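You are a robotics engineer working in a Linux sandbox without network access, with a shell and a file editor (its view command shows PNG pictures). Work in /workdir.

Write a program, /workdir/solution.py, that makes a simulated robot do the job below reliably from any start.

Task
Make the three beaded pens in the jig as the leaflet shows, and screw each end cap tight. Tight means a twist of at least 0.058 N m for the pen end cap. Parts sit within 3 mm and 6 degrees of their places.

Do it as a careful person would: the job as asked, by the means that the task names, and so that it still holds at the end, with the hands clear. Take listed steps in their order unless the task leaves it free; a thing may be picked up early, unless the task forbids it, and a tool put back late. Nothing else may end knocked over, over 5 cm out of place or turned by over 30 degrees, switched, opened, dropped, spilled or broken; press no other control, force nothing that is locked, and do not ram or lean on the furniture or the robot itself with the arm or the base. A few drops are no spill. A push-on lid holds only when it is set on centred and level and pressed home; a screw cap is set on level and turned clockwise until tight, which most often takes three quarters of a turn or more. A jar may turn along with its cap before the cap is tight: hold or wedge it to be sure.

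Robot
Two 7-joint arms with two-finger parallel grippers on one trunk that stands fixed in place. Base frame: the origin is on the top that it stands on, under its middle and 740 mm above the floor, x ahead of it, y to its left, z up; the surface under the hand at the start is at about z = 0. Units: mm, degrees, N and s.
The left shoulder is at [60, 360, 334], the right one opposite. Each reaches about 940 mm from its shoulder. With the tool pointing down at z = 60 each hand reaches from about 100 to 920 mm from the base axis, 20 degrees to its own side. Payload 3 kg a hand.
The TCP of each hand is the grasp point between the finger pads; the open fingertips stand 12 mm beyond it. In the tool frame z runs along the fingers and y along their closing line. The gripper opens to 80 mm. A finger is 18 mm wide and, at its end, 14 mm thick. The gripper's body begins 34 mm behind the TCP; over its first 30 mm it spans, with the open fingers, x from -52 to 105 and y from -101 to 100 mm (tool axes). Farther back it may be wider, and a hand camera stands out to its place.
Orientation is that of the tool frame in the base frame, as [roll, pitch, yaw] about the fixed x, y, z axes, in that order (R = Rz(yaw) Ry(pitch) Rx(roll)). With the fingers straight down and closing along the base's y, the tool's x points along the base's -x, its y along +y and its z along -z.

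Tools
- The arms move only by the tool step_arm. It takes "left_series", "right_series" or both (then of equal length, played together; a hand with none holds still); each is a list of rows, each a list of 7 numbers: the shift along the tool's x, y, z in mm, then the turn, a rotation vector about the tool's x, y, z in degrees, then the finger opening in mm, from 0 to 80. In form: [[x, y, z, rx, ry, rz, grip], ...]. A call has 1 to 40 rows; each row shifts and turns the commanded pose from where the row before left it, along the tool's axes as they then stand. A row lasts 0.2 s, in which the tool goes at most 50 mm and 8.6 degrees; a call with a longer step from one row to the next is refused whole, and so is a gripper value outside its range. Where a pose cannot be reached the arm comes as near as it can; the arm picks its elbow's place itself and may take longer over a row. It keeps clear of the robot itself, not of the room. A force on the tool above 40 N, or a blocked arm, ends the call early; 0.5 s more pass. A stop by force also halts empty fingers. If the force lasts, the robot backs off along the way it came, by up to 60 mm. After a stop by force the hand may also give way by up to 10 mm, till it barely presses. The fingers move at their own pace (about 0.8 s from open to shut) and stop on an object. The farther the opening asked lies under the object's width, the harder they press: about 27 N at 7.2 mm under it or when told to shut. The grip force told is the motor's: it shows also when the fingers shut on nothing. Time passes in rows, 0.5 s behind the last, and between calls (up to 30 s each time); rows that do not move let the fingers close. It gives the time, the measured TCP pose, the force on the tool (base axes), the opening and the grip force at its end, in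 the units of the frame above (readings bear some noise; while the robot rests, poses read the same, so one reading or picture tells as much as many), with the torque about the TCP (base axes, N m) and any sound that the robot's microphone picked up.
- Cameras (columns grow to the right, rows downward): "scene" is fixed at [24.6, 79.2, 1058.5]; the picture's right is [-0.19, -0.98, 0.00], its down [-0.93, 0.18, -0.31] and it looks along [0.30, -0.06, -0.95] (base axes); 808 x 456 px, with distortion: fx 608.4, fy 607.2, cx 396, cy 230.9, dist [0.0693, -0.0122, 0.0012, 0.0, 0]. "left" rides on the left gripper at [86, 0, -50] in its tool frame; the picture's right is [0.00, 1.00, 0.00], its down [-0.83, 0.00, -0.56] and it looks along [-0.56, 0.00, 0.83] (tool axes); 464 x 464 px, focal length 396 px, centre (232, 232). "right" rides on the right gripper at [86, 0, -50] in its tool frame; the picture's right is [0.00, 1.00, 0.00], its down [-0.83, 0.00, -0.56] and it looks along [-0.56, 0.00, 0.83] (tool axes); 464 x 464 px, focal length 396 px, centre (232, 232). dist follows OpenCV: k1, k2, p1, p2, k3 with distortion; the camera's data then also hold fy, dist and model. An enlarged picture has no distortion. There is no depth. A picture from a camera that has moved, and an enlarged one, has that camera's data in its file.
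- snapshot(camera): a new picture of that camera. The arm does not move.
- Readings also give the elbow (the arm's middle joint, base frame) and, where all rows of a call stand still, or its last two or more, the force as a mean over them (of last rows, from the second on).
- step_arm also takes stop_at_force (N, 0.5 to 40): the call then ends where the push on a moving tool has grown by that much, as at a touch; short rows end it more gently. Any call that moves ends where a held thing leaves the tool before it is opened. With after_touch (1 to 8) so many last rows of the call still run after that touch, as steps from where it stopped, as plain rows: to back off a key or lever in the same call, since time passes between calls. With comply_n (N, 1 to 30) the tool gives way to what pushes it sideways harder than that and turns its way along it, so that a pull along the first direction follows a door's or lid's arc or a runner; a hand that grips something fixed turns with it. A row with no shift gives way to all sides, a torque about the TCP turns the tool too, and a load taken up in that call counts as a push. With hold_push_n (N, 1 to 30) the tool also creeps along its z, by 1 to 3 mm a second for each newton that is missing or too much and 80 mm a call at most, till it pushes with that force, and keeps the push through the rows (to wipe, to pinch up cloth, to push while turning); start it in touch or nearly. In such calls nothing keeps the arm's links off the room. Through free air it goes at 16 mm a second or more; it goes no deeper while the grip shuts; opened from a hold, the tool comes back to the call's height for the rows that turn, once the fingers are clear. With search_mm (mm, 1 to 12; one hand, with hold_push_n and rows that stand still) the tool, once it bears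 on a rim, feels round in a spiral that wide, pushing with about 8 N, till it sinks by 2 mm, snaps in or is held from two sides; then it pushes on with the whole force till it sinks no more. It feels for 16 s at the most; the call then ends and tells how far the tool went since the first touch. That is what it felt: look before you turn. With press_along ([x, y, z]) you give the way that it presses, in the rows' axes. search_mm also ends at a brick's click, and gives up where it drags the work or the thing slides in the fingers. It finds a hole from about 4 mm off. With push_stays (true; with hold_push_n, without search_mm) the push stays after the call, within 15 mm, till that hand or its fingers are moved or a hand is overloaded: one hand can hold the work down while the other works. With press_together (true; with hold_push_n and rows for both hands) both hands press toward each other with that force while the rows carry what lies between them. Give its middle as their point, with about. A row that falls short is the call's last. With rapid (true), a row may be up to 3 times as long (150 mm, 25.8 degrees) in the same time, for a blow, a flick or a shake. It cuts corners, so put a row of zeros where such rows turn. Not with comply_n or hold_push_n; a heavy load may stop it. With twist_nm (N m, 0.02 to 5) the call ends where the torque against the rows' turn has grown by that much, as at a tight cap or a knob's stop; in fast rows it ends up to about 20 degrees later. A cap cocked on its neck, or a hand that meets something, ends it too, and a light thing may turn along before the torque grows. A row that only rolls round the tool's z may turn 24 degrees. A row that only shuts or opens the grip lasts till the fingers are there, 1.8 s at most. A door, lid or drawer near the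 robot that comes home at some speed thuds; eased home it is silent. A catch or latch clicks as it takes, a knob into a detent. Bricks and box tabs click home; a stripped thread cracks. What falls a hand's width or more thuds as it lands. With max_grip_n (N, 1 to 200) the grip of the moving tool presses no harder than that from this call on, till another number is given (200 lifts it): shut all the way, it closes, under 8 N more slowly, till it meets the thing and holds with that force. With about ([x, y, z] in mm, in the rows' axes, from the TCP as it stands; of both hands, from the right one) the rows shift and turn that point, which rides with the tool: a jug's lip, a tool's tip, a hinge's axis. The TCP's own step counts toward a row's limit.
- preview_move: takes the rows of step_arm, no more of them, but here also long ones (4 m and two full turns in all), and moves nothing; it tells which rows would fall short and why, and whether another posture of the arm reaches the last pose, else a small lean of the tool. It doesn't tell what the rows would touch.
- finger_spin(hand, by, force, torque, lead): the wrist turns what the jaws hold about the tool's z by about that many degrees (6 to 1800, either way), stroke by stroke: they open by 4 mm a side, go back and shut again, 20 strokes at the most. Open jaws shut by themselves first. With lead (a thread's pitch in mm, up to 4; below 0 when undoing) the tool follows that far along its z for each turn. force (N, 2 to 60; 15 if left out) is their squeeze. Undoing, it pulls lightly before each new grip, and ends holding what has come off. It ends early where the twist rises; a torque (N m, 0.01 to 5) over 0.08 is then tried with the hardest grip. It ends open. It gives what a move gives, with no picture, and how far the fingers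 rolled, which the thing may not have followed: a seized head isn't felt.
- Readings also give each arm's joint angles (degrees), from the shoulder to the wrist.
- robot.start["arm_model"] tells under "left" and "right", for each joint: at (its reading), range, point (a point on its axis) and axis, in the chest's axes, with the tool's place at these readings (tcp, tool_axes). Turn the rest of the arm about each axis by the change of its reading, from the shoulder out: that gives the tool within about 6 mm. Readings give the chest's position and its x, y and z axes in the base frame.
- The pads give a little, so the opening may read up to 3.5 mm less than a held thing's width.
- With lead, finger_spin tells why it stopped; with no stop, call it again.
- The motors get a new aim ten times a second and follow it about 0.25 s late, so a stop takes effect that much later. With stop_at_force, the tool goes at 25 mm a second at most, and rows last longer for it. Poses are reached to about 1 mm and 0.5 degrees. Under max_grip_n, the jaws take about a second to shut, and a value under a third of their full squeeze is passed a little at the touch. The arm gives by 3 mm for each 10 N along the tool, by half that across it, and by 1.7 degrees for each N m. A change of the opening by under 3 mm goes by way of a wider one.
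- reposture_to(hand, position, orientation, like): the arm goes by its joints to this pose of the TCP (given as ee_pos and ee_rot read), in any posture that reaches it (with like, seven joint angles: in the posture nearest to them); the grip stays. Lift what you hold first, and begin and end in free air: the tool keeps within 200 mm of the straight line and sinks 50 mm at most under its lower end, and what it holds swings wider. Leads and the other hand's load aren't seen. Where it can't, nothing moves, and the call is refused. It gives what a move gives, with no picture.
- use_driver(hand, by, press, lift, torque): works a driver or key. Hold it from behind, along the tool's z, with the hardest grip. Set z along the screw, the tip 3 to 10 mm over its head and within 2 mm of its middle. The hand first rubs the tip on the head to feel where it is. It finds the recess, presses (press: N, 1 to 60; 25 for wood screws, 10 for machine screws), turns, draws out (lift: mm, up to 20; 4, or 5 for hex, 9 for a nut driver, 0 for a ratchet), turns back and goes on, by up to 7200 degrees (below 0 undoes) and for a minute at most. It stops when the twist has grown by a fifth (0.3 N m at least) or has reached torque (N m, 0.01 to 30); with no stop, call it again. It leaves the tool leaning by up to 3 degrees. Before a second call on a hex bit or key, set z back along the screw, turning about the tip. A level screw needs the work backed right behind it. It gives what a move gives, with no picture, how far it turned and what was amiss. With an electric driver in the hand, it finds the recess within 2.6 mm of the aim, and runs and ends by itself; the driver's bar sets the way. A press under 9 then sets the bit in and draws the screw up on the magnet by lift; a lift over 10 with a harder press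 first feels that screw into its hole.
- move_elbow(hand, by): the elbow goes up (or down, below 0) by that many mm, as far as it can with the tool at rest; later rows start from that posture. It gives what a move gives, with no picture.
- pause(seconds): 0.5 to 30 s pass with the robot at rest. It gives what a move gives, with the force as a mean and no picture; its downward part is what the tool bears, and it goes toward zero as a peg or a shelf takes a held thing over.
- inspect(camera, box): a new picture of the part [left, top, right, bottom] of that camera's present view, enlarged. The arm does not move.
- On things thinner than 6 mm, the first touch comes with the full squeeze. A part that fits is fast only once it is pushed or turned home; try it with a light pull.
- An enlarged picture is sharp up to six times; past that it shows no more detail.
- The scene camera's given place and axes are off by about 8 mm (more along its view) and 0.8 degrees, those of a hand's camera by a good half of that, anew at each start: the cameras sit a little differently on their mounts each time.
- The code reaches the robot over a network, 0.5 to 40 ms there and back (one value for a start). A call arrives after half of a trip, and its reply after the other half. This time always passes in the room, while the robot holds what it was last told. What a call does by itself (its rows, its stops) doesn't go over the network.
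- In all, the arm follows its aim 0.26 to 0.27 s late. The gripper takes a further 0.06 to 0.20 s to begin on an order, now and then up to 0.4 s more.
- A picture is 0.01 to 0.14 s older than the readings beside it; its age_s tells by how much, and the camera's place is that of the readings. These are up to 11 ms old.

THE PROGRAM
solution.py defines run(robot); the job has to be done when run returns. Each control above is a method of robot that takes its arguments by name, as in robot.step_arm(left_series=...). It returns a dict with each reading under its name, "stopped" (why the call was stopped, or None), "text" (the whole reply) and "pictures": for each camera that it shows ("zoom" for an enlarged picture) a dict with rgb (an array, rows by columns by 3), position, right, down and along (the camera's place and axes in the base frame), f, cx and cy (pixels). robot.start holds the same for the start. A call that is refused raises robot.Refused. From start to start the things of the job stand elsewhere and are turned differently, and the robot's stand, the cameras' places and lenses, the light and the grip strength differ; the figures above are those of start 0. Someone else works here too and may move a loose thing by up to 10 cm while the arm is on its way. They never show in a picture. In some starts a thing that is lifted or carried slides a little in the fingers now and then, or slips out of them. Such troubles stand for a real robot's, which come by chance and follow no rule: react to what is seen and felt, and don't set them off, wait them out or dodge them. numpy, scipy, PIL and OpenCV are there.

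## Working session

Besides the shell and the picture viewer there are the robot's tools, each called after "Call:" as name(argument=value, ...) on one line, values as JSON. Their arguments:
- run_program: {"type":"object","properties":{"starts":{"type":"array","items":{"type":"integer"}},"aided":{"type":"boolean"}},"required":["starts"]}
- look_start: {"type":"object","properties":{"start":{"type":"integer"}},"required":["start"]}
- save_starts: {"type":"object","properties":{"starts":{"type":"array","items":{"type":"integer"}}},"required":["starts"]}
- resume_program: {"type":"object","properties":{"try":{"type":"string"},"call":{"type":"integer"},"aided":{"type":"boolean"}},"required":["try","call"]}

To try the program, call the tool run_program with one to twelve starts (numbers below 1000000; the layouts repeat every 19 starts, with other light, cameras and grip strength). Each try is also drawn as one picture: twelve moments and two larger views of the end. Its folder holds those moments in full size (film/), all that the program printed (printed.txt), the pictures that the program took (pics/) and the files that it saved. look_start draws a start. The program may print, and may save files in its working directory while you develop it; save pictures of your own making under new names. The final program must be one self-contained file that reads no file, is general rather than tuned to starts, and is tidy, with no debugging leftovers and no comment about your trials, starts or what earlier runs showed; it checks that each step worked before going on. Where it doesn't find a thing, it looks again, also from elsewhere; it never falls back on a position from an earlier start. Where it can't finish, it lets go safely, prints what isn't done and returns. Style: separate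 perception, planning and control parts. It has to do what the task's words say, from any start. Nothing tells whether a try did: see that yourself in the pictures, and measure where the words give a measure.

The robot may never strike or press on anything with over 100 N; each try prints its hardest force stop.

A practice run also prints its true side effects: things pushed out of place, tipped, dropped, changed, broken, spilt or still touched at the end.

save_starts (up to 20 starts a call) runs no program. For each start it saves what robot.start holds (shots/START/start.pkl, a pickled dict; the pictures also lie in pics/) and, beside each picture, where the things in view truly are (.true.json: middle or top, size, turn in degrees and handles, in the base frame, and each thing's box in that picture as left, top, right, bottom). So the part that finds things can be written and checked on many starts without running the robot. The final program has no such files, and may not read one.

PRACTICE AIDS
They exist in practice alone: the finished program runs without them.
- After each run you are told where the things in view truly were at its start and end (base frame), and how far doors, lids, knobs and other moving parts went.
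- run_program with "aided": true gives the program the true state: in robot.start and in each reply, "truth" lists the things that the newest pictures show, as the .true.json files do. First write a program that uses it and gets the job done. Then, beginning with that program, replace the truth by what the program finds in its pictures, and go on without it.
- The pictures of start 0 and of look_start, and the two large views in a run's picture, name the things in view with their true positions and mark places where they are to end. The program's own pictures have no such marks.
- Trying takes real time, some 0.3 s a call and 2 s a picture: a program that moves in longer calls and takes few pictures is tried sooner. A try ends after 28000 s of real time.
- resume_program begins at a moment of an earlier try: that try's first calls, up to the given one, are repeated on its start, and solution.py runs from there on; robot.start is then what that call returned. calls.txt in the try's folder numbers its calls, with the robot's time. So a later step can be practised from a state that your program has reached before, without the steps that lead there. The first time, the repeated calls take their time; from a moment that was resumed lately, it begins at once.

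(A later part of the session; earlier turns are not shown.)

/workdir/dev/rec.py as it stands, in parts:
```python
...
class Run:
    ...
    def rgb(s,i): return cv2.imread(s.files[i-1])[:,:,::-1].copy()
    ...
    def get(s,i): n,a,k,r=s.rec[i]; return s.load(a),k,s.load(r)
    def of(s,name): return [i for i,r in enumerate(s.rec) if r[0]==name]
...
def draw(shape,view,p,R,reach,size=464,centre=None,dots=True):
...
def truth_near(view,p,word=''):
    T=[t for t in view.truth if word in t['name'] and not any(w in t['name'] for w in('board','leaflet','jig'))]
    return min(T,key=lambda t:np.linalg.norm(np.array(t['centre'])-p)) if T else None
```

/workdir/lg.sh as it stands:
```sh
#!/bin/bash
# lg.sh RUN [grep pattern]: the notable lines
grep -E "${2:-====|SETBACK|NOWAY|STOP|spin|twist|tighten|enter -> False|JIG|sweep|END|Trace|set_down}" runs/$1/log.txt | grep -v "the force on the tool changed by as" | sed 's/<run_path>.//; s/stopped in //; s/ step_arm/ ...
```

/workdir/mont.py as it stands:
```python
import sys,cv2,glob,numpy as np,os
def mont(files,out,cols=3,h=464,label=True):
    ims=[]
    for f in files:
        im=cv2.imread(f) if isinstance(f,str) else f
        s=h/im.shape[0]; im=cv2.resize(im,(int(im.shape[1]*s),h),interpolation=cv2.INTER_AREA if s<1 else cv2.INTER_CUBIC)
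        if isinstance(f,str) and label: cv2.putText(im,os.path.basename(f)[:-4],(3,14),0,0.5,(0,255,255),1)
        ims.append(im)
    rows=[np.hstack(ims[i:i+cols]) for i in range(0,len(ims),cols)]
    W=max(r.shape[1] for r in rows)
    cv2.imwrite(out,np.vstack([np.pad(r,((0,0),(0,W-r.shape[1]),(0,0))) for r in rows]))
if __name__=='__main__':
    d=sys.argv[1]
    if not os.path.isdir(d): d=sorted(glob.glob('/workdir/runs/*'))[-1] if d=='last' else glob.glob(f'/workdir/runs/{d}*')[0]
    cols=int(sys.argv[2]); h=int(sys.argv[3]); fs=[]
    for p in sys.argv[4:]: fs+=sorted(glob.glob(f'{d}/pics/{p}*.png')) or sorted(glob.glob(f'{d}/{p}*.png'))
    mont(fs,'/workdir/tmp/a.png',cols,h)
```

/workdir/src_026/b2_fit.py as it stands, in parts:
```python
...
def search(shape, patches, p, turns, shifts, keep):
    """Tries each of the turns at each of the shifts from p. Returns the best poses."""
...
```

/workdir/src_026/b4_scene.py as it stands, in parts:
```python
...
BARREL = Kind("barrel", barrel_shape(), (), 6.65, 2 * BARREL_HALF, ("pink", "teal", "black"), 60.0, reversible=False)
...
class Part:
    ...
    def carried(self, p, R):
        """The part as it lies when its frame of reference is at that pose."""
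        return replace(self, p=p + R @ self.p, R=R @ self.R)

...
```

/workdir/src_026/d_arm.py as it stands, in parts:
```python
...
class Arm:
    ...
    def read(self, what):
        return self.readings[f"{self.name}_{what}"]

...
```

```bash
cd /workdir && cat dev/hook.py dev/rec.py dev/ed.py dev/xp1.py dev/rel4.py; ls runs
```

```text
# ---- development logging
import time as _time, pickle as _pickle, traceback as _tb, functools as _ft, copy as _copy
np.set_printoptions(precision=1, suppress=True, linewidth=220)
_D = dict(truth=[], t=0.0, pics=0, log=open('log.txt', 'w', buffering=1), rec=[], t0=_time.time(), calls=0, all={})
def _say(*a): print('%4d %5.0f' % (_D['calls'], _D['t']), *a, file=_D['log'])
def _near(p, word=''):
    T = [t for t in _D['truth'] if word in t['name'] and not any(w in t['name'] for w in ('board', 'leaflet', 'jig'))]
    if not T: return ''
    t = min(T, key=lambda t: np.linalg.norm(np.array(t['centre']) - p))
    return f"<{t['name'].replace('round ','').replace('pen ','')} err {p - t['centre']} yaw {t['yaw']:.0f} tilt {t['tilt']}>"
def _ps(q): return 'None' if not q else f"{getattr(getattr(q,'kind',None),'name','')} {q.p} lean {angle_between(q.R[:,2],UP):.1f} yaw {bearing(q.R[:,0]):.1f} sup {q.support:.2f}"
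_call = Arm.call
class _Timeout(BaseException): pass
def _call2(self, control, **k):
    if _time.time() - _D['t0'] > 5400: raise _Timeout()
    r = _call(self, control, **k); _D['calls'] += 1; _D['t'] = r.get('time', _D['t'])
    if r.get('truth') is not None and r.get('pictures'): _D['truth'] = r['truth']
    if r.get('truth'): _D['last'] = r['truth']
    if r.get('pictures'):
        for q in r['pictures'].values(): _D['pics'] += 1; q['index'] = _D['pics']
    odd = {a: b for a, b in r.items() if 'out of reach' in a or a == 'heard'}
    if r.get('stopped') or odd: _say('  STOP', self.name, control, (r.get('stopped') or '')[:150], odd, self.p, 'F', self.read('force'), 'q', np.round(self.read('joint angles')).astype(int))
    if control == 'finger_spin': _say('  spin', r['fingers rolled'], r['strokes'], self.p)
    return r
Arm.call = _call2
_vinit = View.__init__
def _vinit2(self, picture, camera, opening):
    _vinit(self, picture, camera, opening); self.index = picture.get('index'); self.truth = _D['truth']
View.__init__ = _vinit2
def _plain(x):
    if isinstance(x, View): return dict(view=x.index, size=x.rgb.shape[0], f=x.f, centre=x.centre, nominal=x.nominal, opening=x.opening, cam=_copy.deepcopy(vars(x.camera)), truth=x.truth)
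    if isinstance(x, Part): return dict(part=x.kind.name, p=x.p, R=x.R, hsv=x.hsv, support=x.support)
    if isinstance(x, Fit): return dict(fit=1, p=x.p, R=x.R, support=x.support)
    if isinstance(x, Kind): return dict(kind=x.name)
    if isinstance(x, Camera): return dict(camera=_copy.deepcopy(vars(x)))
    if isinstance(x, Pen): return dict(pen=x.colour, index=x.index, stack=_plain(x.stack), barrel=_plain(x.barrel))
    if isinstance(x, Scene): return dict(scene={k: _plain(v) for k, v in vars(x).items() if k != 'fixed'})
    if isinstance(x, (list, tuple)): return [_plain(y) for y in x]
    return None if callable(x) else x
def _record(name, show):
    f = globals()[name]
    def g(*a, **k):
        args = _plain(a); t = _time.process_time(); r = f(*a, **k)
        _D['rec'].append((name, args, k, _plain(r)))
        _say(f'  #{len(_D["rec"]) - 1} {name} {_time.process_time() - t:.1f}s', show(r, *a)); return r
    globals()[name] = g
_record('measure_part', lambda r, part, views: f"{len(views)}v {_ps(r)} " + (f"hsv {r.hsv.round(2).tolist()} " + _near(r.p) if r else _near(part.p)))
_record('measure_barrel', lambda r, views, *a: f"{len(views)}v {_ps(r)} tip {r.tip} " + _near(r.p, 'pen barrel'))
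_record('measure_socket', lambda r, views, place, *a: f"{len(views)}v {_ps(r)} moved {r.p - place}")
_record('measure_again', lambda r, part, view: f"sup {r.support:.2f} moved {r.p - part.p} tip {r.tip - part.tip} " + _near(r.p))
_record('measure_load', lambda r, load, view: f"sup {r.support:.2f} at {r.p} axis {np.round(100 * r.axis).astype(int)} moved {r.p - load.p} " + _near(r.carried(view.tool_p, view.tool_R).p))
_record('measure_seat', lambda r, kind, barrel, seat, views, *a: f"{kind.name} {len(views)}v {_ps(r)} over {r.p[2] - barrel.p[2] - seat:.1f} " + _near(r.p))
_record('calibrate_near', lambda r, cam, S, m: f"{len(S)} agree {r} err {cam.error.round(2).tolist()} off {cam.arm_offset.round(2).tolist()}")
_record('find_small_parts', lambda r, *a: ' '.join(f"{q.kind.name[:3]}{q.support:.2f}({q.p[0]:.0f},{q.p[1]:.0f})" for q in r))
def _trace(cls, name, before=None, after=None):
    f = getattr(cls, name)
    def g(self, *a, **k):
        if before: _say(name, before(self, *a, **k))
        r = f(self, *a, **k)
        if after: _say(' ' + name, '->', after(r, self, *a, **k))
        return r
    setattr(cls, name, g)
def _po(q): return f"{q.p} yaw {q.yaw:.0f} tilt {q.tilt:.0f}"
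_trace(Assembly, 'fit', lambda s, pen, kind, colour: f"======== {colour} {kind.name} -> {pen.colour}  real {_time.time() - _D['t0']:.0f} cpu {_time.process_time():.0f}")
_trace(Assembly, 'approach', None, lambda r, *a: f"{r.arm.name} {_po(r.pose)} cost {r.cost:.1f} direct {r.direct} at {r.load.p} q {np.round(r.arm.read('joint angles')).astype(int)}")
_trace(Assembly, 'pick', None, lambda _, s, r, *a: f"width {r.arm.width} of {r.width:.1f} F {r.arm.read('gripper_force')}")
_record('find_hole', lambda r, part, views: f"{len(views)}v {_ps(r[0])} clear {r[1]}")
_trace(Assembly, 'enter', lambda s, arm, goal, mouth, way: f"goal {_po(goal)} mouth {mouth}", lambda r, s, arm, goal, *a: f"{r} {arm.p - goal.p} F {arm.read('force')}")
_trace(Assembly, 'recover', lambda s: 'SETBACK ' + _tb.format_exc().strip().splitlines()[-1])
_trace(Assembly, 'set_down', None, lambda r, s, arm: _po(arm.pose))
_trace(Cell, 'survey', None, lambda r, s: f"jig {_ps(s.scene.jig)} leaflet {_ps(s.scene.leaflet)} " + str([a.camera.error.round(2).tolist() + a.camera.arm_offset.round(2).tolist() for a in s.arms]))
_trace(Cell, 'refind', lambda s, arm, m: f'REFIND {FLATS.index(m)}', lambda r, s, arm, m: _ps(s.scene.flats[FLATS.index(m)]))
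_trace(Cell, 'search_near', lambda s, p: f'SEARCH {p}')
_trace(Cell, 'sweep_table', lambda s, shift: shift)
_go = Cell.go
def _go2(self, arm, goal, opening, then=()):
    r = _go(self, arm, goal, opening, then)
    if not r: _say('  NOWAY', arm.name, _po(arm.aim), '->', _po(goal), np.round(arm.read('joint angles')).astype(int))
    return r
Cell.go = _go2
def _stack(p):
    return ' '.join(f"{t['name'].replace('round ','').replace('pen ','')[-11:]} z{t['centre'][2]:.1f} y{t['yaw']:.0f}" for t in sorted(_D.get('last', []), key=lambda t: t['centre'][2]) if np.linalg.norm((t['centre'] - p)[:2]) < 9 and 'jig' not in t['name'])
def _jig(): return ' '.join(f"jig {t['yaw']:.0f}" for t in _D.get('last', []) if 'jig' in t['name'])
_trace(Arm, 'wrench', None, lambda r, s, angle, twist: f"{r} ({angle}, {twist}) yaw {s.aim.yaw:.1f} M {np.round(1000 * np.array(s.read('moment')))} grip {s.read('gripper_force')} w {s.width} " + _stack(s.p))
_burden = Arm.burden
def _burden2(self):
    r = _burden(self)
    if abs(r) > 0.35: _say(f'  burden {r:.2f}')
    return r
Arm.burden = _burden2
for _n in ('screw_down', 'prove', 'true_bead', 'true_up'):
    _trace(Finishing, _n, lambda s, *a: f"== {s.pen.colour} {s.arm.name} real {_time.time() - _D['t0']:.0f}", lambda r, s, *a: _jig() + ' ' + _stack(s.pen.barrel.p))
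_trace(Finishing, 'hold', None, lambda r, s, rise, yaw, width: f"{_po(s.arm.pose)} F {s.arm.read('force')}")
_run = run
def run(robot):
    try: _run(robot)
    except BaseException: _say(_tb.format_exc()); print(_tb.format_exc()[-600:])
    _say('END real %.0f cpu %.0f' % (_time.time() - _D['t0'], _time.process_time()))
    _pickle.dump(_D['rec'], open('rec.pkl', 'wb')); print(' ' * 2500)
import os; os.environ['OMP_NUM_THREADS']='1'; os.environ['OPENBLAS_NUM_THREADS']='1'
import sys,time,glob,pickle; sys.path.insert(0,'/workdir')
from mont import mont
exec(''.join(open(f).read() for f in sorted(glob.glob('/workdir/src/[abc]*.py'))))
np.set_printoptions(precision=2, suppress=True, linewidth=200)
KINDS={k.name:k for k in (ROUND,WOODEN,LANTERN,DAISY,CAP,BARREL)}
class Run:
    def __init__(s,d):
        s.dir=d if os.path.isdir(d) else glob.glob(f'/workdir/runs/{d}')[0]
        s.rec=pickle.load(open(s.dir+'/rec.pkl','rb'))
        s.files=[f for f in sorted(glob.glob(s.dir+'/pics/*.png'),key=lambda f:int(os.path.basename(f).split('_')[0])) if not os.path.basename(f).startswith('000_')]
    def rgb(s,i): return cv2.imread(s.files[i-1])[:,:,::-1].copy()
    def load(s,x):
        if isinstance(x,(list,tuple)): return [s.load(y) for y in x]
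        if not isinstance(x,dict): return x
        if 'view' in x:
            v=View.__new__(View); i=x['view']; v.rgb=s.rgb(i)
            if x['size']>v.rgb.shape[0]: v.rgb=stitch({'rgb':s.rgb(i-1)},[{'rgb':s.rgb(i+k)} for k in range(4)])['rgb']
            v.camera=Camera(); vars(v.camera).update(x['cam']); v.opening,v.f,v.centre,v.nominal,v.truth=x['opening'],x['f'],x['centre'],x['nominal'],x['truth']; v.file=s.files[i-1]; v.place(); return v
        if 'part' in x: return Part(KINDS[x['part']],x['p'],x['R'],x['hsv'],x['support'])
        if 'fit' in x: return Fit(x['p'],x['R'],x['support'])
        if 'kind' in x: return KINDS[x['kind']]
        if 'pen' in x: return Pen(x['pen'],x['index'],s.load(x['stack']),s.load(x['barrel']))
        if 'camera' in x: c=Camera(); vars(c).update(x['camera']); return c
        if 'scene' in x: return Scene([Column(np.array([60,360.]),400,72,(0,23)),Column(np.array([60,-360.]),400,72,(0,23)),Column(np.array([4,0.]),400,50)],**{k:s.load(v) for k,v in x['scene'].items()})
        return x
    def get(s,i): n,a,k,r=s.rec[i]; return s.load(a),k,s.load(r)
    def of(s,name): return [i for i,r in enumerate(s.rec) if r[0]==name]
def runs(pat): return [Run(d) for d in sorted(glob.glob(f'/workdir/runs/{pat}')) if os.path.exists(d+'/rec.pkl')]
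def draw(shape,view,p,R,reach,size=464,centre=None,dots=True):
    centre=p if centre is None else centre
    patch=Patch(view,centre,reach); s=size/(2*reach/patch.mm_per_px); c=patch.project(centre)
    M=np.array([[s,0,size/2-s*c[0]],[0,s,size/2-s*c[1]]]); im=cv2.warpAffine(patch.rgb[:,:,::-1].copy(),M,(size,size),flags=cv2.INTER_CUBIC)
    at,px,nr,w=patch.edges_of(shape,p,R)
    if len(at) and dots:
        o,wo=patch.nearest_edges(px,nr,0.22)
        for q,x in zip((px-c)*s+size/2,wo): cv2.circle(im,(int(q[0]*16),int(q[1]*16)),12,(0,int(255*x),int(255*(1-x))),-1,cv2.LINE_AA,4)
    return im
def truth_near(view,p,word=''):
    T=[t for t in view.truth if word in t['name'] and not any(w in t['name'] for w in('board','leaflet','jig'))]
    return min(T,key=lambda t:np.linalg.norm(np.array(t['centre'])-p)) if T else None
def sub(f,a,b,n=1):
    import glob
    f=glob.glob(f'/workdir/src/{f}*.py')[0]
    s=open(f).read(); assert a in s,(f,a); open(f,'w').write(s.replace(a,b) if n==0 else s.replace(a,b,n))
def redef(f,start,new):
    """replace the def/class that begins with `start` (with its indentation) by new text"""
    import glob,re
    f=glob.glob(f'/workdir/src/{f}*.py')[0]
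    L=open(f).read().split('\n'); hits=[i for i,l in enumerate(L) if l.lstrip().startswith(start)]; assert len(hits)==1,(f,start,hits)
    i=hits[0]; ind=len(L[i])-len(L[i].lstrip()); j=i+1
    while j<len(L) and (not L[j].strip() or len(L[j])-len(L[j].lstrip())>ind): j+=1
    while not L[j-1].strip(): j-=1
    if not new.strip():
        while j<len(L) and not L[j].strip(): j+=1
        L[i:j]=[]
    else: L[i:j]=new.strip('\n').split('\n')
    open(f,'w').write('\n'.join(L))
def _state(pen):
    T = sorted([t for t in _D['last'] if np.linalg.norm((t['centre'] - pen.barrel.p)[:2]) < 9 and 'jig' not in t['name']], key=lambda t: t['centre'][2])
    B = next((t for t in T if 'pen barrel' in t['name']), None); C = next((t for t in T if 'cap' in t['name']), None)
    if not B or not C: return None, str([t['name'] for t in T])
    return C['yaw'] - B['yaw'], f"B{B['yaw']:.0f} t{B['tilt']} z{B['centre'][2]:.0f} cz{C['centre'][2]:.0f} ct{C['tilt']} beads " + ' '.join(f"{wrap(t['yaw'] - B['yaw']):.0f}" for t in T if 'bead' in t['name'])
def _xrun(robot):
    cell = Cell(robot); assembly = Assembly(cell)
    cell.survey()
    for arm in cell.arms[::-1]: cell.calibrate_near(arm)
    pens = sorted(cell.scene.pens, key=lambda pen: BARREL.colours.index(pen.colour)); k = 2; pen = pens[k]
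    for step in LEAFLET_STEPS:
        if not assembly.fit(pen, *step[k]): return
    fin = Finishing(cell, pen); arm = fin.arm; fin.hold_cap(120.0)
    rel, _ = _state(pen); tot = [0.0, rel]
    def note(what, expect):
        rel, s = _state(pen)
        if rel is not None:
            tot[0] += expect + wrap(tot[1] - rel - expect); tot[1] = rel
        _say('XP', what, f"tot {tot[0]:.0f}", s, arm.p, 'w', arm.width)
    note('start', 0)
    def spin(by, force, torque, lead):
        r = arm.call('finger_spin', hand=arm.name, by=by, force=force, torque=torque, lead=lead); arm.resync(); arm.opening = arm.width
        note(f"spin {by} -> {r['fingers rolled']}/{r['strokes']} {(r['stopped'] or '')[:40]}", r['fingers rolled'] * (np.sign(by) if r['fingers rolled'] > 0 else 1)); return r
    for i in range(16):
        if spin(120, 20.0, 0.05, 0.7)['stopped']: break
    fin.leave(); fin.hold_cap(70.0); note('rehold', 0)
    for T in (0.072, 0.072, 0.09, 0.09):
        arm.grip(200.0); hit = arm.wrench(22.0, T); note(f'wrench {T} {hit}', 0); arm.roll_about(np.zeros(3), 6.0); arm.release(22.0)
    fin.leave(); note('left', 0)
    cell.measure_pen(arm, pen)
    fin.hold(pen.seat(ROUND, 3) + 6.0, fin.middle_yaw + 30, 17.0)
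    for T in (0.02, 0.04):
        arm.grip(15.0); hit = arm.wrench(30.0, T); note(f'top bead {T} {hit}', 0); arm.release(26.0)
    fin.leave(); fin.hold_cap(-100.0); note('rehold', 0)
    for by in [-60] + [-300] * 3 + [-40] * 12:
        r = spin(by, 25.0, 0.08, -0.7)
        if r['stopped'] and 'twist' not in r['stopped']: break
_run = _xrun
import re,sys,glob
w=lambda a,p:(a+p/2)%p-p/2
for d in sorted(glob.glob(f'/workdir/runs/{sys.argv[1]}_start*')):
    out=d[-2:]; jig=None; by=None
    T=open(d+'/log.txt').read()
    jig=int(re.search(r'jig (-?\d+) ',T[T.index('screw_down ->'):])[1])
    for l in T.splitlines():
        m=re.search(r'measure_barrel.*yaw (-?[\d.]+) sup.*yaw (-?\d+) tilt',l)
        if m: by=int(m[2])
        m=re.search(r'measure_seat.*(daisy|lantern) bead \dv.*yaw (-?[\d.]+) sup ([\d.]+).*yaw (-?\d+) tilt',l)
        if m and m[1] not in out:
            P=180 if m[1]=='daisy' else 45
            out+=f" | {m[1]} placed {w(int(m[4])-jig,P):+.0f} (meas {w(float(m[2])-jig,P):+.0f} s{m[3]}) barrel {w(by-jig,60):+.0f} e {w(int(m[4])-jig,P)-w(by-jig,60):+.0f}"
    for l in T.splitlines():
        if 'screw_down ->' in l:
            b=int(re.search(r'(pink|teal|lack) barrel z[\d.]+ y(-?\d+)',l)[2]); m=re.search(r'(daisy|antern) bead z[\d.]+ y(-?\d+)',l)
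            if m: out+=f" || {m[1]} {w(int(m[2])-jig,180 if m[1]=='daisy' else 45)-w(b-jig,60):+.0f} b{w(b-jig,60):+.0f}"
    print(out)
002_start1
003_start3
004_start3
005_start0
006_start0
007_start0
008_start0
009_start0
010_start0
011_start0
012_start0
012_start5
013_start0
013_start19
013_start24
013_start5
014_start0
014_start10
014_start11
014_start13
014_start14
014_start16
014_start17
014_start18
014_start2
014_start4
014_start8
014_start9
015_start0
015_start2
016_start0
016_start11
016_start2
016_start5
017_start0
017_start11
017_start2
017_start5
018_start13
019_start11
019_start38
019_start40
019_start41
019_start42
019_start45
019_start47
019_start48
019_start5
019_start51
019_start52
019_start54
020_start47
021_start11
022_start11
023_start11
024_start11
025_start11
026_start57
026_start58
026_start59
026_start60
026_start61
026_start62
026_start63
026_start64
026_start65
026_start66
027_start57
027_start59
027_start61
027_start62
027_start63
027_start65
```

View /workdir/start0/pics/000_scene.png

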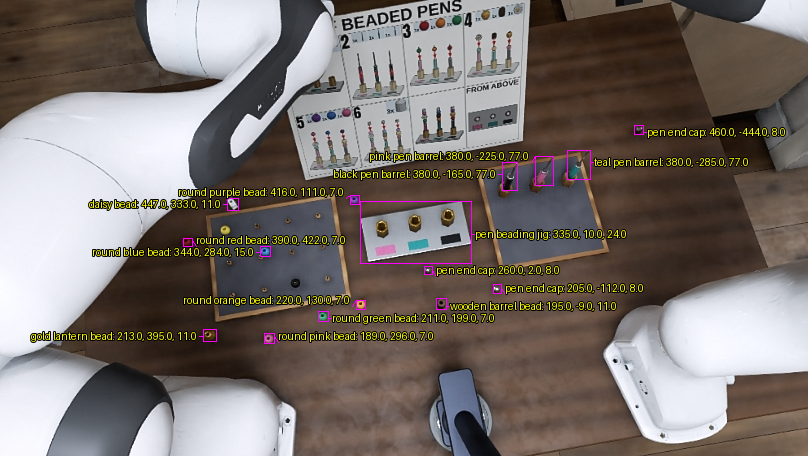

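```bash
cd /workdir && grep -H "slipped" runs/0{14,16,17,18,19,2}*/log.txt | cut -c1-150; ls runs/026_start58 runs/026_start58/film; ./lg.sh 026_start58 | head -60
```

```text
runs/019_start51/log.txt: 585  1010 recover SETBACK <run_path>.Dropped: it slipped out of the fingers
runs/026_start58/log.txt: 590   940 recover SETBACK <run_path>.Dropped: it slipped out of the fingers
runs/026_start66/log.txt: 141   227 recover SETBACK <run_path>.Dropped: it slipped out of the fingers
runs/026_start58:
calls.txt
film
film.png
log.txt
pics
printed.txt
rec.pkl
solution.py

runs/026_start58/film:
00_0s.png
01_65s.png
02_138s.png
03_238s.png
04_331s.png
05_518s.png
06_714s.png
07_1048s.png
08_1240s.png
09_1577s.png
10_1844s.png
11_2301s.png
   2     4 sweep_table (0, 0, 0)
 126   188 fit ======== pink barrel -> pink  real 415 cpu 56
 165   248 fit ======== teal barrel -> teal  real 487 cpu 63
 205   312 fit ======== black barrel -> black  real 549 cpu 69
 248   376 fit ======== green round bead -> pink  real 610 cpu 76
 291   449 fit ======== orange round bead -> teal  real 673 cpu 83
 333   509 fit ======== red round bead -> black  real 741 cpu 93
 338   527   NOWAY left [341.  489.7 119.4] yaw -70 tilt -20 -> [353.2 454.5  46.7] yaw 0 tilt 0 [  28  -22  -69  170   -4   25 -105]
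 376   585 fit ======== white daisy bead -> pink  real 819 cpu 106
 418   648 fit ======== brown wooden bead -> teal  real 884 cpu 114
 458   712 fit ======== gold lantern bead -> black  real 960 cpu 123
 469   735 recover SETBACK Setback: it is no longer where it was seen
 528   832 fit ======== pink round bead -> pink  real 1122 cpu 151
 570   902 fit ======== blue round bead -> teal  real 1201 cpu 163
 590   940   STOP left row 14 (left hand): the held thing left the tool; the commanded pose is now the measured one {'heard': 'thud'} [357.3 283.9 195.7] F [0.3, 1.4, 0.3
 590   940 recover SETBACK Dropped: it slipped out of the fingers
 605   952 sweep_table (0, 0, 0)
 679  1028 sweep_table (35, -45, 0)
 753  1122 sweep_table (-35, 45, 0)
 827  1220 fit ======== purple round bead -> black  real 1570 cpu 244
 867  1305 fit ======== chrome end cap -> pink  real 1632 cpu 250
 870  1324   STOP left  {'left hand out of reach, approached as far as the arm can': 'row 27 (row 27: the arm is stretched; short by 9.0 mm and 0.0 degrees)'} [ 335.4 -31
 870  1324 recover SETBACK Setback: the arm was stopped on its way
 872  1329   NOWAY left [ 335.4 -314.1  455.8] yaw -10 tilt 0 -> [ 300.8 -325.5  116.6] yaw -30 tilt 0 [ 60  51  28  23 -22 107  62]
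 931  1496   spin 1167.0 8 [333.6 111.7 154.1]
 932  1521   STOP left finger_spin the twist at the wrist rose to the torque asked for {} [333.4 112.4 153.7] F [0.1, 0.9, 0.6] q [ 28 -10  16 162   7  27 -58]
 932  1521   spin 76.0 3 [333.4 112.4 153.7]
 954  1549   STOP left row 4 (left hand): the torque grew by the amount asked; the commanded pose is now the measured one {} [334.5 114.1 157.1] F [-0.7, -1.1, -0.4] q [ 
 958  1553   STOP left row 5 (left hand): the torque grew by the amount asked; the commanded pose is now the measured one {} [334.  114.4 157.5] F [0.8, -1.2, 0.1] q [ 17
 960  1555   STOP left row 3 (left hand): the torque grew by the amount asked; the commanded pose is now the measured one {} [334.1 114.3 157.3] F [0.0, -1.0, 0.4] q [ 16
1094  1770 recover SETBACK Setback: the pen does not stand straight in its socket
1114  1800   STOP left row 7 (left hand): the torque grew by the amount asked; the commanded pose is now the measured one {} [334.1 109.9 157.6] F [0.3, 0.1, 0.6] q [ 29 
1118  1805   STOP left row 7 (left hand): the torque grew by the amount asked; the commanded pose is now the measured one {} [334.9 109.6 157.7] F [-0.1, 0.3, 0.8] q [ 30
1120  1807   STOP left row 4 (left hand): the torque grew by the amount asked; the commanded pose is now the measured one {} [334.9 109.7 157.7] F [0.1, 0.3, 0.8] q [ 29 
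1253  2035 fit ======== chrome end cap -> black  real 2328 cpu 306
1312  2193   spin 860.0 9 [327.9  -5.4 156.4]
1313  2217   STOP left finger_spin the twist at the wrist rose to the torque asked for {} [326.7  -4.9 156.1] F [0.3, -0.4, -0.9] q [ 24   2  29 146  -3  32 -26]
1313  2217   spin 141.0 4 [326.7  -4.9 156.1]
1335  2247   STOP left row 10 (left hand): the torque grew by the amount asked; the commanded pose is now the measured one {} [325.3  -7.7 156.2] F [-0.5, -0.4, 0.1] q [ 
1339  2251   STOP left row 4 (left hand): the torque grew by the amount asked; the commanded pose is now the measured one {} [325.2  -7.6 156.1] F [-0.4, -0.6, 0.0] q [ 2
1341  2253   STOP left row 4 (left hand): the torque grew by the amount asked; the commanded pose is now the measured one {} [325.1  -7.7 156.7] F [-1.2, -0.7, -0.5] q [ 
1370  2301 END real 2619 cpu 326grep: runs/014*/log.txt: No such file or directory
grep: runs/017*/log.txt: No such file or directory
grep: runs/018*/log.txt: No such file or directory
```

```bash
cd /workdir && grep -n -B14 -A12 "slipped" runs/026_start66/log.txt | cut -c1-220 | head -60; echo; grep -n -B8 -A3 "slipped" runs/026_start58/log.txt | cut -c1-220
```

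```text
34- 115   174   #31 measure_socket 0.1s 1v  [168.6  19.4  48.6] lean 0.0 yaw -118.1 sup 0.89 moved [ 1.4 -0.8  0.6]
35- 119   181   #32 measure_socket 0.1s 1v  [272.1 -36.1  48.8] lean 0.0 yaw -118.1 sup 0.81 moved [-0.9  0.3  0.8]
36- 119   181   #33 measure_socket 0.1s 1v  [219.3  -7.8  48.7] lean 0.0 yaw -118.3 sup 0.79 moved [-0.8  0.4  0.7]
37- 119   181   #34 measure_socket 0.1s 1v  [166.7  20.5  49.1] lean 0.0 yaw -118.4 sup 0.83 moved [-0.5  0.3  1.1]
38- 122   189   #35 measure_socket 0.1s 1v  [220.1  -8.3  47.8] lean 0.0 yaw -118.3 sup 0.72 moved [-0.  -0.2 -0.2]
39- 122   189   #36 measure_socket 0.1s 1v  [167.4  20.1  48.1] lean 0.0 yaw -117.6 sup 0.73 moved [ 0.2 -0.1  0.1]
40- 122   189   #37 calibrate_near 0.1s 16 agree True err [1.2, -1.05, -1.03, -0.03, 0.05, -0.37] off [0.32, 0.52, -0.1]
41- 122   189 fit ======== pink barrel -> pink  real 414 cpu 55
42- 127   206   #38 measure_barrel 1.0s 2v barrel [ 379.9 -275.1   76.7] lean 0.1 yaw -0.2 sup 0.72 tip [ 380.1 -275.2  145.7] <pink barrel err [-0.1 -0.1 -0.3] yaw -90 tilt 0>
43- 128   211  approach -> right [ 380.  -275.2  120.7] yaw 60 tilt 0 cost 1.1 direct True at [-0.   0.1 44. ] q [ 18 -19  -4 168  -2  31 -44]
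44- 133   214   #39 measure_again 0.1s sup 0.69 moved [0.3 0.2 0. ] tip [0.1 0.1 0. ] <pink barrel err [ 0.2  0.1 -0.3] yaw -90 tilt 0>
45- 140   225   #40 measure_load 0.3s sup 0.65 at [ 0.4 -0.1 42.6] axis [  -1    0 -100] moved [ 0.3 -0.1 -0.5] <pink barrel err [-0.1  0.   0.5] yaw -90 tilt 0>
46- 140   225  pick -> width 2.4 of 3.0 F 21.0
47- 141   227   STOP right step_arm stopped in row 7 (right hand): the held thing left the tool; the commanded pose is now the measured one {} [ 381.  -275.9  284. ] F [0.9, -0.2, -0.1] q [ 18 -36  -3 160  -2  56 -44]
48: 141   227 recover SETBACK <run_path>.Dropped: it slipped out of the fingers
49- 144   233 search_near SEARCH [ 381.  -275.9  284.1]
50- 156   239   #41 measure_barrel 0.4s 2v barrel [ 380.1 -335.5   76.3] lean 1.0 yaw 2.3 sup 0.54 tip [ 380.4 -334.3  145.3] <teal barrel err [ 0.1 -0.5 -0.7] yaw -90 tilt 0>
51- 156   239   #42 measure_barrel 0.4s 2v barrel [ 381.6 -275.2   76.8] lean 1.4 yaw 17.5 sup 0.10 tip [ 383.3 -275.6  145.8] <pink barrel err [-10.4   4.8  -8.2] yaw -91 tilt 15>
52- 156   239   #43 measure_barrel 0.4s 2v barrel [ 379.2 -214.4   75.9] lean 0.6 yaw 0.4 sup 0.58 tip [ 379.8 -214.8  144.9] <black barrel err [-0.8  0.6 -1.1] yaw -90 tilt 0>
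53- 156   239   #44 find_small_parts 3.6s end0.43(289,-76)
54- 161   258   #45 measure_part 1.0s 2v round bead [400.9  85.9   7. ] lean 0.0 yaw -0.4 sup 0.74 hsv [339.2900085449219, 0.4699999988079071, 0.8199999928474426] <pink bead err [-0.1 -0.1 -0. ] yaw -81 tilt 0>
55- 161   258 sweep_table (0, 0, 0)
56- 235   334   #46 measure_barrel 0.6s 2v barrel [ 380.4 -335.7   76.5] lean 0.5 yaw 0.8 sup 0.55 tip [ 379.9 -335.3  145.5] <pink barrel err [-11.6 -55.7  -8.5] yaw -91 tilt 15>
57- 235   334   #47 measure_barrel 0.4s 2v barrel [ 378.7 -274.4   76.1] lean 1.8 yaw -10.7 sup 0.08 tip [ 377.3 -272.8  145. ] <pink barrel err [-13.3   5.6  -8.9] yaw -91 tilt 15>
58- 235   334   #48 measure_barrel 0.2s 1v barrel [ 379.9 -215.9   76.5] lean 0.5 yaw 3.8 sup 0.58 tip [ 380.3 -215.4  145.5] <black barrel err [-0.1 -0.9 -0.5] yaw -90 tilt 0>
59- 235   334   #49 find_small_parts 28.6s rou0.70(401,87) end0.61(184,-233) end0.55(337,-116) woo0.46(379,-278)
60- 235   334 sweep_table (35, -45, 0)

193- 570   902   #117 measure_seat 0.1s round bead 1v  [332.5 110.9 135.3] lean 0.9 yaw 67.9 sup 0.75 over -0.9 <pink bead err [-0.5 -1.1 -0.7] yaw -165 tilt 0>
194- 570   902 fit ======== blue round bead -> teal  real 1201 cpu 163
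195- 574   913   #118 measure_part 0.7s 2v round bead [257.1 431.   15.4] lean 0.0 yaw 2.9 sup 0.76 hsv [207.05999755859375, 0.5899999737739563, 0.6700000166893005] <blue bead err [-0.9  0.   0.4] yaw -22 tilt 0>
196- 575   923  approach -> left [257.4 430.9  24.7] yaw -15 tilt 35 cost 5.7 direct True at [-5.   0.   7.8] q [ 10   7 -20 167 -19  40  -8]
197- 581   927   #119 measure_again 0.0s sup 0.73 moved [-0.2  0.3  0. ] tip [-0.2  0.3  0. ] <blue bead err [-1.1  0.3  0.4] yaw -22 tilt 0>
198- 589   936   #120 measure_load 0.1s sup 0.62 at [-5.2  0.1  8.3] axis [ 57   0 -82] moved [ 0.   0.1 -0.1] <blue bead err [-0.8  0.4  0.1] yaw -23 tilt 1>
199- 589   936  pick -> width 15.3 of 16.4 F 18.9
200- 590   940   STOP left step_arm stopped in row 14 (left hand): the held thing left the tool; the commanded pose is now the measured one {'heard': 'thud'} [357.3 283.9 195.7] F [0.3, 1.4, 0.3] q [ 24 -19 -10 158  -4  
201: 590   940 recover SETBACK <run_path>.Dropped: it slipped out of the fingers
202- 593   946 search_near SEARCH [357.3 283.9 195.7]
203- 605   952   #121 find_small_parts 2.8s 
204- 605   952 sweep_table (0, 0, 0)
```

```bash
cd /workdir && python3 - <<'E'
import re,glob,numpy as np
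for d in sorted(glob.glob('runs/0[12][4-9]_*')+glob.glob('runs/02[0-3]_*')):
    try: T=open(d+'/log.txt').read()
    except: continue
    out=[];n=0
    for l in T.splitlines():
        m=re.search(r'measure_load.*sup ([\d.]+) at \[(.*?)\] axis \[(.*?)\] moved \[(.*?)\] <(.*?) err \[(.*?)\]',l)
        if m:
            n+=1; mv=np.array(m[4].split(),float); er=np.array(m[6].split(),float)
            if np.linalg.norm(mv)>2.5 or np.linalg.norm(er)>3: out.append(f"{l.split()[0]}:{m[5][:11]} s{m[1]} mv{np.linalg.norm(mv):.1f} er{np.linalg.norm(er):.1f}")
    print(d[5:],n,out[:7])
E
grep -n -B5 -A12 "slipped" runs/019_start51/log.txt | cut -c1-200
```

```text
015_start0 9 ['140:pink barrel s0.61 mv4.1 er3.9', '145:pink barrel s0.50 mv2.6 er6.6', '147:pink barrel s0.55 mv0.1 er6.0', '149:pink barrel s0.55 mv0.4 er6.4', '183:teal barrel s0.57 mv3.0 er2.8', '188:teal barrel s0.56 mv2.3 er5.6', '190:teal barrel s0.57 mv1.8 er6.9']
015_start2 10 ['144:pink barrel s0.53 mv2.1 er3.1', '149:pink barrel s0.55 mv3.5 er5.5', '151:pink barrel s0.57 mv2.1 er7.3', '153:pink barrel s0.57 mv0.6 er7.6', '155:pink barrel s0.56 mv0.5 er8.8', '194:teal barrel s0.57 mv2.0 er3.5', '196:teal barrel s0.54 mv0.9 er4.6']
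016_start0 30 []
016_start11 28 ['143:pink barrel s0.45 mv11.0 er10.1', '148:pink barrel s0.30 mv7.9 er12.7', '150:pink barrel s0.34 mv8.9 er11.2', '152:pink barrel s0.38 mv12.9 er7.8', '154:pink barrel s0.40 mv11.5 er9.4', '218:pink barrel s0.45 mv8.4 er13.3', '220:pink barrel s0.49 mv11.5 er10.8']
016_start2 12 []
016_start5 36 []
019_start11 18 []
019_start38 42 []
019_start40 42 []
019_start41 42 []
019_start42 0 []
019_start45 36 []
019_start47 40 []
019_start48 40 []
019_start5 15 []
019_start51 41 ['584:purple bead s0.48 mv3.6 er3.0']
019_start52 44 []
019_start54 51 []
020_start47 0 []
021_start11 0 []
022_start11 0 []
023_start11 0 []
024_start11 0 []
025_start11 0 []
026_start57 45 []
026_start58 40 ['362:red bead s0.63 mv2.9 er1.7', '364:red bead s0.57 mv3.3 er2.2']
026_start59 46 []
026_start60 52 ['391:daisy bead s0.59 mv1.9 er3.5', '396:daisy bead s0.57 mv1.9 er3.8', '398:daisy bead s0.56 mv1.9 er3.2', '488:gold lanter s0.64 mv3.6 er1.0', '490:gold lanter s0.61 mv3.5 er1.1', '659:end cap s0.46 mv2.6 er0.5', '661:end cap s0.43 mv12.9 er12.7']
026_start61 48 []
026_start62 45 []
026_start63 45 []
026_start64 33 []
026_start65 46 []
026_start66 31 []
027_start57 15 []
027_start59 16 []
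027_start61 15 []
027_start62 15 []
027_start63 15 []
027_start65 12 ['143:black barre s0.33 mv19.7 er15.0', '148:black barre s0.31 mv19.3 er15.4', '150:black barre s0.42 mv19.6 er14.8', '152:black barre s0.42 mv18.7 er15.1', '154:black barre s0.43 mv18.1 er15.6', '239:black barre s0.32 mv22.5 er15.1', '241:black barre s0.37 mv23.2 er13.2']
193- 569   992  approach -> left [329.1 195.2  24.1] yaw -30 tilt 0 cost 1.4 direct True at [0. 0. 3.] q [-61 -34 113 161  83  31 -55]
194- 575   996   #126 measure_again 0.0s sup 0.74 moved [0.2 0.1 0. ] tip [0.2 0.1 0. ] <purple bead err [0.3 0.4 0.2] yaw -110 tilt 1>
195- 584  1006   #127 measure_load 0.2s sup 0.48 at [ 0.1 -0.2  6.1] axis [-15   0 -99] moved [-0.  -0.2  3.6] <purple bead err [ 2.3 -0.8 -1.7] yaw -99 tilt 9>
196- 584  1006  pick -> width 14.7 of 16.5 F 20.8
197- 585  1010   STOP left step_arm stopped in row 14 (left hand): the held thing left the tool; the comma {'heard': 'thud, thud'} [371.7  11.4 192.8] F [0.7, 1.1, 0.1]
198: 585  1010 recover SETBACK <run_path>.Dropped: it slipped out of the fingers
199- 586  1011   STOP left step_arm  {'heard': 'thud, thud'} [371.6  11.7 192.8] F [0.9, 0.2, 0.5]
200- 587  1014   STOP left step_arm  {'heard': 'thud, thud'} [371.6  12.  200.3] F [-0.6, -0.2, 0.1]
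201- 601  1031   #128 find_small_parts 9.4s rou0.74(176,176)
202- 601  1031   NOWAY right [413.5 -38.5 310.5] yaw 0 tilt 34 -> [211.8 188.4 112.2] yaw 20 tilt 20 [  5   7  30 113  16  89  32]
203- 605  1052   #129 measure_part 1.1s 2v round bead [176.7 176.7   7.3] lean 81.5 yaw 6.0 sup 0.77 hsv [279.79998779296875, 0.4699999988079071, 0.8500000238418579] <purple bead err [-0.3  0.7 -0.7] 
204- 607  1058   #130 measure_part 2.2s 3v round bead [176.7 176.7   7.3] lean 80.3 yaw 6.7 sup 0.75 hsv [281.17999267578125, 0.4699999988079071, 0.8500000238418579] <purple bead err [-0.3  0.7 -0.7] 
205- 608  1065  approach -> right [176.7 176.7  13.7] yaw 98 tilt 0 cost 3.9 direct True at [0.  0.  6.4] q [ 20  53  56 120 -66  46  21]
206- 614  1070   #131 measure_again 0.0s sup 0.73 moved [-0.1  0.2  0. ] tip [-0.1  0.2  0. ] <purple bead err [-0.4  0.9 -0.7] yaw -151 tilt 99>
207- 623  1080   #132 measure_load 0.1s sup 0.73 at [ 0.2 -0.1  6. ] axis [-99  -2 -15] moved [-0.  -0.1 -0.3] <purple bead err [ 0.4 -0.2 -0.4] yaw -151 tilt 99>
208- 623  1080  pick -> width 14.7 of 16.5 F 20.7
209- 627  1087   #133 measure_barrel 1.1s 2v barrel [ 343.1 -152.5   80.8] lean 0.2 yaw -4.7 sup 0.76 tip [ 343.3 -152.4  149.8] <black barrel err [ 0.1  0.5 -0.2] yaw -32 tilt 0>
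210- 628  1087   #134 measure_load 0.1s sup 0.74 at [ 0.2 -0.1  6. ] axis [-99  -2 -15] moved [-0.  -0.1 -0.3] <purple bead err [-0.3  0.6 -0.3] yaw 149 tilt 99>
```

View /workdir/runs/026_start58/film.png

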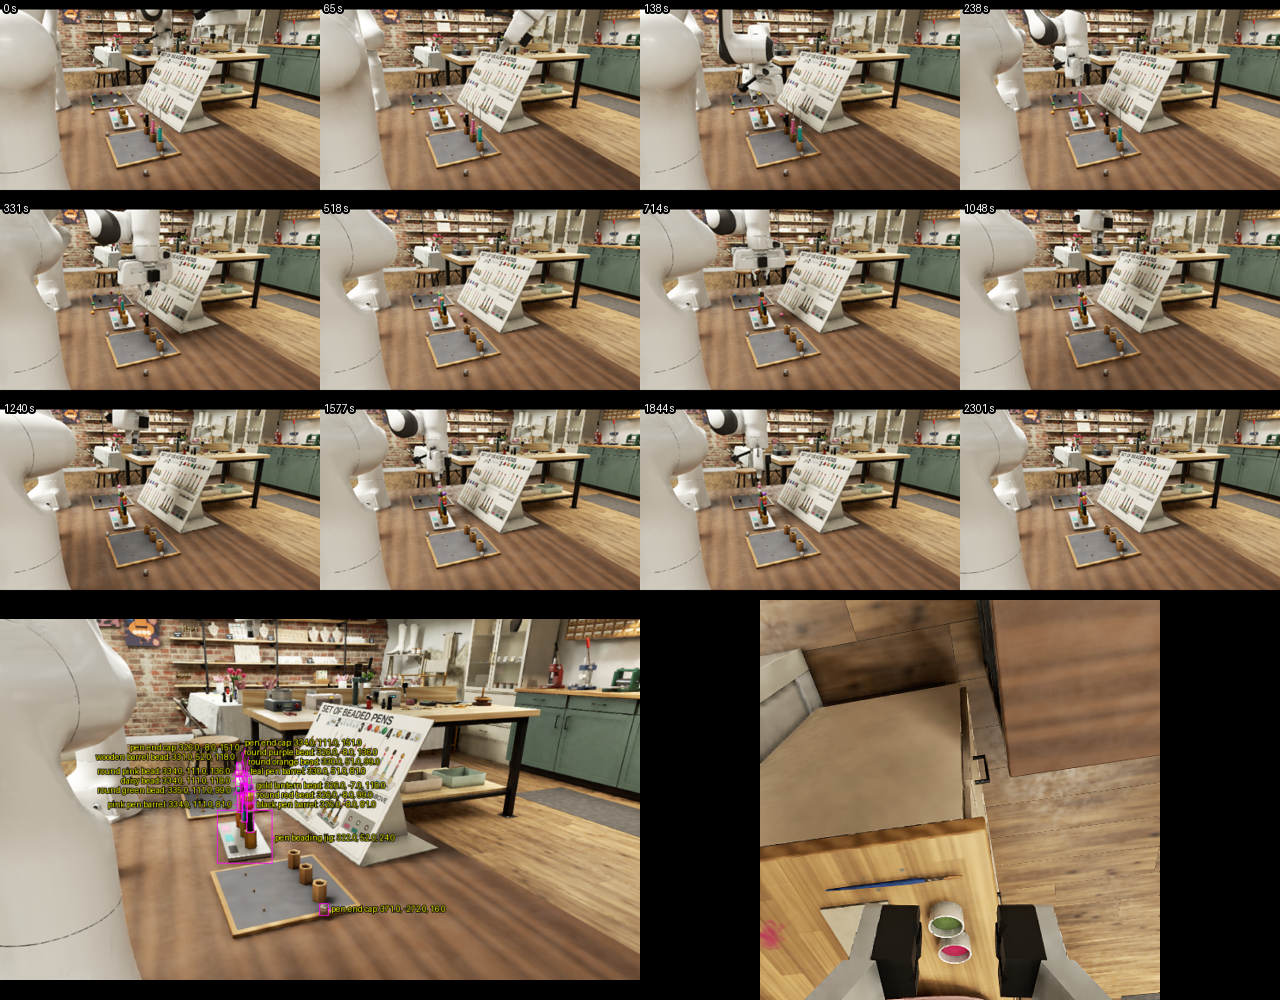

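```bash
cd /workdir && sed -n 40,75p runs/027_start65/log.txt | cut -c1-230; cat > tmp/v.py <<'E'
exec(open('/workdir/dev/rec.py').read())
r=Run('027_start65'); ims=[]
for i in r.of('measure_load')[:3]:
    (g,v),k,res=r.get(i); q=res.carried(v.tool_p,v.tool_R)
    ims+= [cv2.resize(v.rgb[:,:,::-1],(464,464)), draw(BARREL.shape,v,q.p,q.R,60)]
    print(i,v.file,v.rgb.shape,truth_near(v,q.p))
cv2.imwrite('/workdir/tmp/a.png',np.vstack([np.hstack(ims[::2]),np.hstack(ims[1::2])]))
E
python3 tmp/v.py
```

```text
 125   191   #37 measure_socket 0.1s 1v  [280.3 -96.3  48.2] lean 0.0 yaw -172.3 sup 0.72 moved [-0.8 -0.4  0.2]
 125   191   #38 measure_socket 0.1s 1v  [272.1 -36.8  48.1] lean 0.0 yaw -172.5 sup 0.71 moved [-0.8 -0.3  0.1]
 125   191   #39 measure_socket 0.1s 1v  [264.   22.6  48. ] lean 0.0 yaw -172.4 sup 0.75 moved [-0.7 -0.4  0. ]
 125   191   #40 calibrate_near 0.2s 17 agree True err [-2.32, 1.52, -3.33, 0.18, -0.28, 0.06] off [0.76, -0.35, 0.61]
 125   191 fit ======== black barrel -> black  real 296 cpu 59
 129   199   #41 measure_barrel 1.3s 2v barrel [ 380.  -214.5   76.6] lean 0.1 yaw 3.0 sup 0.71 tip [ 380.1 -214.5  145.6] <black barrel err [ 0.   0.5 -0.4] yaw -90 tilt 0>
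 130   205  approach -> left [ 380.1 -214.5  120.6] yaw -135 tilt 0 cost 1.1 direct True at [-0.1 -0.  44. ] q [ 46  31  17 102 -12  49 -67]
 136   210   #42 measure_again 0.1s sup 0.68 moved [-0.1 -0.2 -0. ] tip [-0.1 -0.1 -0. ] <black barrel err [-0.1  0.3 -0.4] yaw -90 tilt 0>
 143   220   #43 measure_load 0.2s sup 0.33 at [-2.6 -0.3 62.9] axis [   6    0 -100] moved [-2.4 -0.3 19.6] <black barrel err [-2.2 -1.4 14.8] yaw -90 tilt 0>
 143   220  pick -> width 1.7 of 3.0 F 22.3
 147   230   #44 measure_socket 0.2s 2v  [265.   22.7  48.1] lean 0.0 yaw -171.9 sup 0.75 moved [ 0.3 -0.3  0.1]
 148   230   #45 measure_load 0.3s sup 0.31 at [-4.  -0.2 62.3] axis [   9    0 -100] moved [-3.8 -0.2 18.9] <black barrel err [ 4.3 -1.  14.8] yaw 30 tilt 0>
 150   234   #46 measure_load 0.3s sup 0.42 at [-3.4 -0.1 62.6] axis [   3    0 -100] moved [-3.2 -0.1 19.3] <black barrel err [ 2.2 -4.9 13.8] yaw -23 tilt 5>
 152   236   #47 measure_load 0.3s sup 0.42 at [-0.7 -0.1 62. ] axis [  -1    0 -100] moved [-0.5 -0.1 18.7] <black barrel err [ 0.9 -4.2 14.5] yaw -26 tilt 5>
 154   238   #48 measure_load 0.2s sup 0.43 at [ 2.7 -0.4 61.2] axis [  -7    0 -100] moved [ 2.9 -0.4 17.9] <black barrel err [ 1.2 -2.7 15.3] yaw -26 tilt 5>
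 154   238 enter goal [264.6  23.7 143. ] yaw -74 tilt 0 mouth [265.   22.7  48.1]
 162   250   STOP left step_arm stopped in row 8 (left hand): the force on the tool changed by as much as was asked; the commanded pose now lies on the row's line, as far along as th {} [267.3  16.6 152.7] F [-0.4, -0.7, 0.7] q [ 
 171   263   STOP left step_arm stopped in row 9 (left hand): the force on the tool changed by as much as was asked; the commanded pose now lies on the row's line, as far along as th {} [269.3  15.1 152.1] F [0.3, -0.2, 0.6] q [ 3
 180   276   STOP left step_arm stopped in row 9 (left hand): the force on the tool changed by as much as was asked; the commanded pose now lies on the row's line, as far along as th {} [270.   18.1 151.9] F [-0.2, 0.1, 0.0] q [ 3
 189   289   STOP left step_arm stopped in row 9 (left hand): the force on the tool changed by as much as was asked; the commanded pose now lies on the row's line, as far along as th {} [266.8  17.2 151.8] F [0.3, -0.1, 1.0] q [ 3
 198   302   STOP left step_arm stopped in row 9 (left hand): the force on the tool changed by as much as was asked; the commanded pose now lies on the row's line, as far along as th {} [265.9  15.4 151. ] F [-0.1, -0.6, 0.3] q [ 
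 207   316   STOP left step_arm stopped in row 9 (left hand): the force on the tool changed by as much as was asked; the commanded pose now lies on the row's line, as far along as th {} [266.7  13.6 150.5] F [1.0, 0.1, 0.3] q [ 30
 216   329   STOP left step_arm stopped in row 9 (left hand): the force on the tool changed by as much as was asked; the commanded pose now lies on the row's line, as far along as th {} [268.6  13.4 150.3] F [-0.7, -0.4, 0.8] q [ 
 217   332  enter -> False [  3.7 -10.1  38.9] F [-0.1, -0.3, 0.2]
 221   338   #49 measure_socket 0.2s 2v  [265.   22.9  47.9] lean 0.0 yaw -171.6 sup 0.35 moved [ 0.3 -0.1 -0.1]
 221   338 refind REFIND 2
 234   345  refind ->  [281.4 -35.3  -0. ] lean 0.0 yaw 97.4 sup 0.68
 238   354   #50 measure_socket 0.2s 2v  [265.   23.   47.9] lean 0.0 yaw -171.8 sup 0.41 moved [-0.8 -0.2 -0.1]
 239   354   #51 measure_load 0.2s sup 0.32 at [ 4.2 -0.3 65.5] axis [-10   1 -99] moved [ 4.4 -0.3 22.1] <black barrel err [  1.8 -12.3   8.5] yaw -31 tilt 15>
 241   358   #52 measure_load 0.2s sup 0.37 at [ 6.1 -0.4 65.7] axis [  -9    1 -100] moved [ 6.3 -0.4 22.3] <black barrel err [ 4.2 -8.5  9.2] yaw -18 tilt 9>
 243   360   #53 measure_load 0.3s sup 0.38 at [ 5.7 -0.3 66.6] axis [  -8    1 -100] moved [ 5.9 -0.3 23.3] <black barrel err [ 4.6 -9.1  8.2] yaw -16 tilt 10>
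 243   360 enter goal [266.3  22.9 146.9] yaw -64 tilt -5 mouth [265.   23.   47.9]
 251   371   STOP left step_arm stopped in row 9 (left hand): the force on the tool changed by as much as was asked; the commanded pose now lies on the row's line, as far along as th {} [266.   23.8 154.9] F [0.5, 0.0, 0.8] q [ 27
 260   384   STOP left step_arm stopped in row 9 (left hand): the force on the tool changed by as much as was asked; the commanded pose now lies on the row's line, as far along as th {} [268.1  22.4 154.4] F [0.1, 1.1, 0.4] q [ 27
 269   398   STOP left step_arm stopped in row 9 (left hand): the force on the tool changed by as much as was asked; the commanded pose now lies on the row's line, as far along as th {} [266.2  25.8 154.4] F [0.4, 0.9, 0.4] q [ 27
 278   411   STOP left step_arm stopped in row 9 (left hand): the force on the tool changed by as much as was asked; the commanded pose now lies on the row's line, as far along as th {} [264.6  25.1 154.3] F [-0.7, -0.9, 1.2] q [ 
43 /workdir/runs/027_start65/pics/198_zoom.png (464, 464, 3) {'name': 'black pen barrel', 'centre': [381.0, -215.0, 87.0], 'size': [12.0, 13.0, 138.0], 'yaw': -90.0, 'tilt': 0, 'foot_top_z': [18.0, 156.0]}
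45 /workdir/runs/027_start65/pics/206_zoom.png (464, 464, 3) {'name': 'black pen barrel', 'centre': [264.0, 22.0, 160.0], 'size': [12.0, 13.0, 138.0], 'yaw': 30.0, 'tilt': 0, 'foot_top_z': [91.0, 229.0]}
46 /workdir/runs/027_start65/pics/209_zoom.png (464, 464, 3) {'name': 'black pen barrel', 'centre': [263.0, 27.0, 117.0], 'size': [12.0, 13.0, 138.0], 'yaw': -23.0, 'tilt': 5, 'foot_top_z': [47.0, 186.0]}
```

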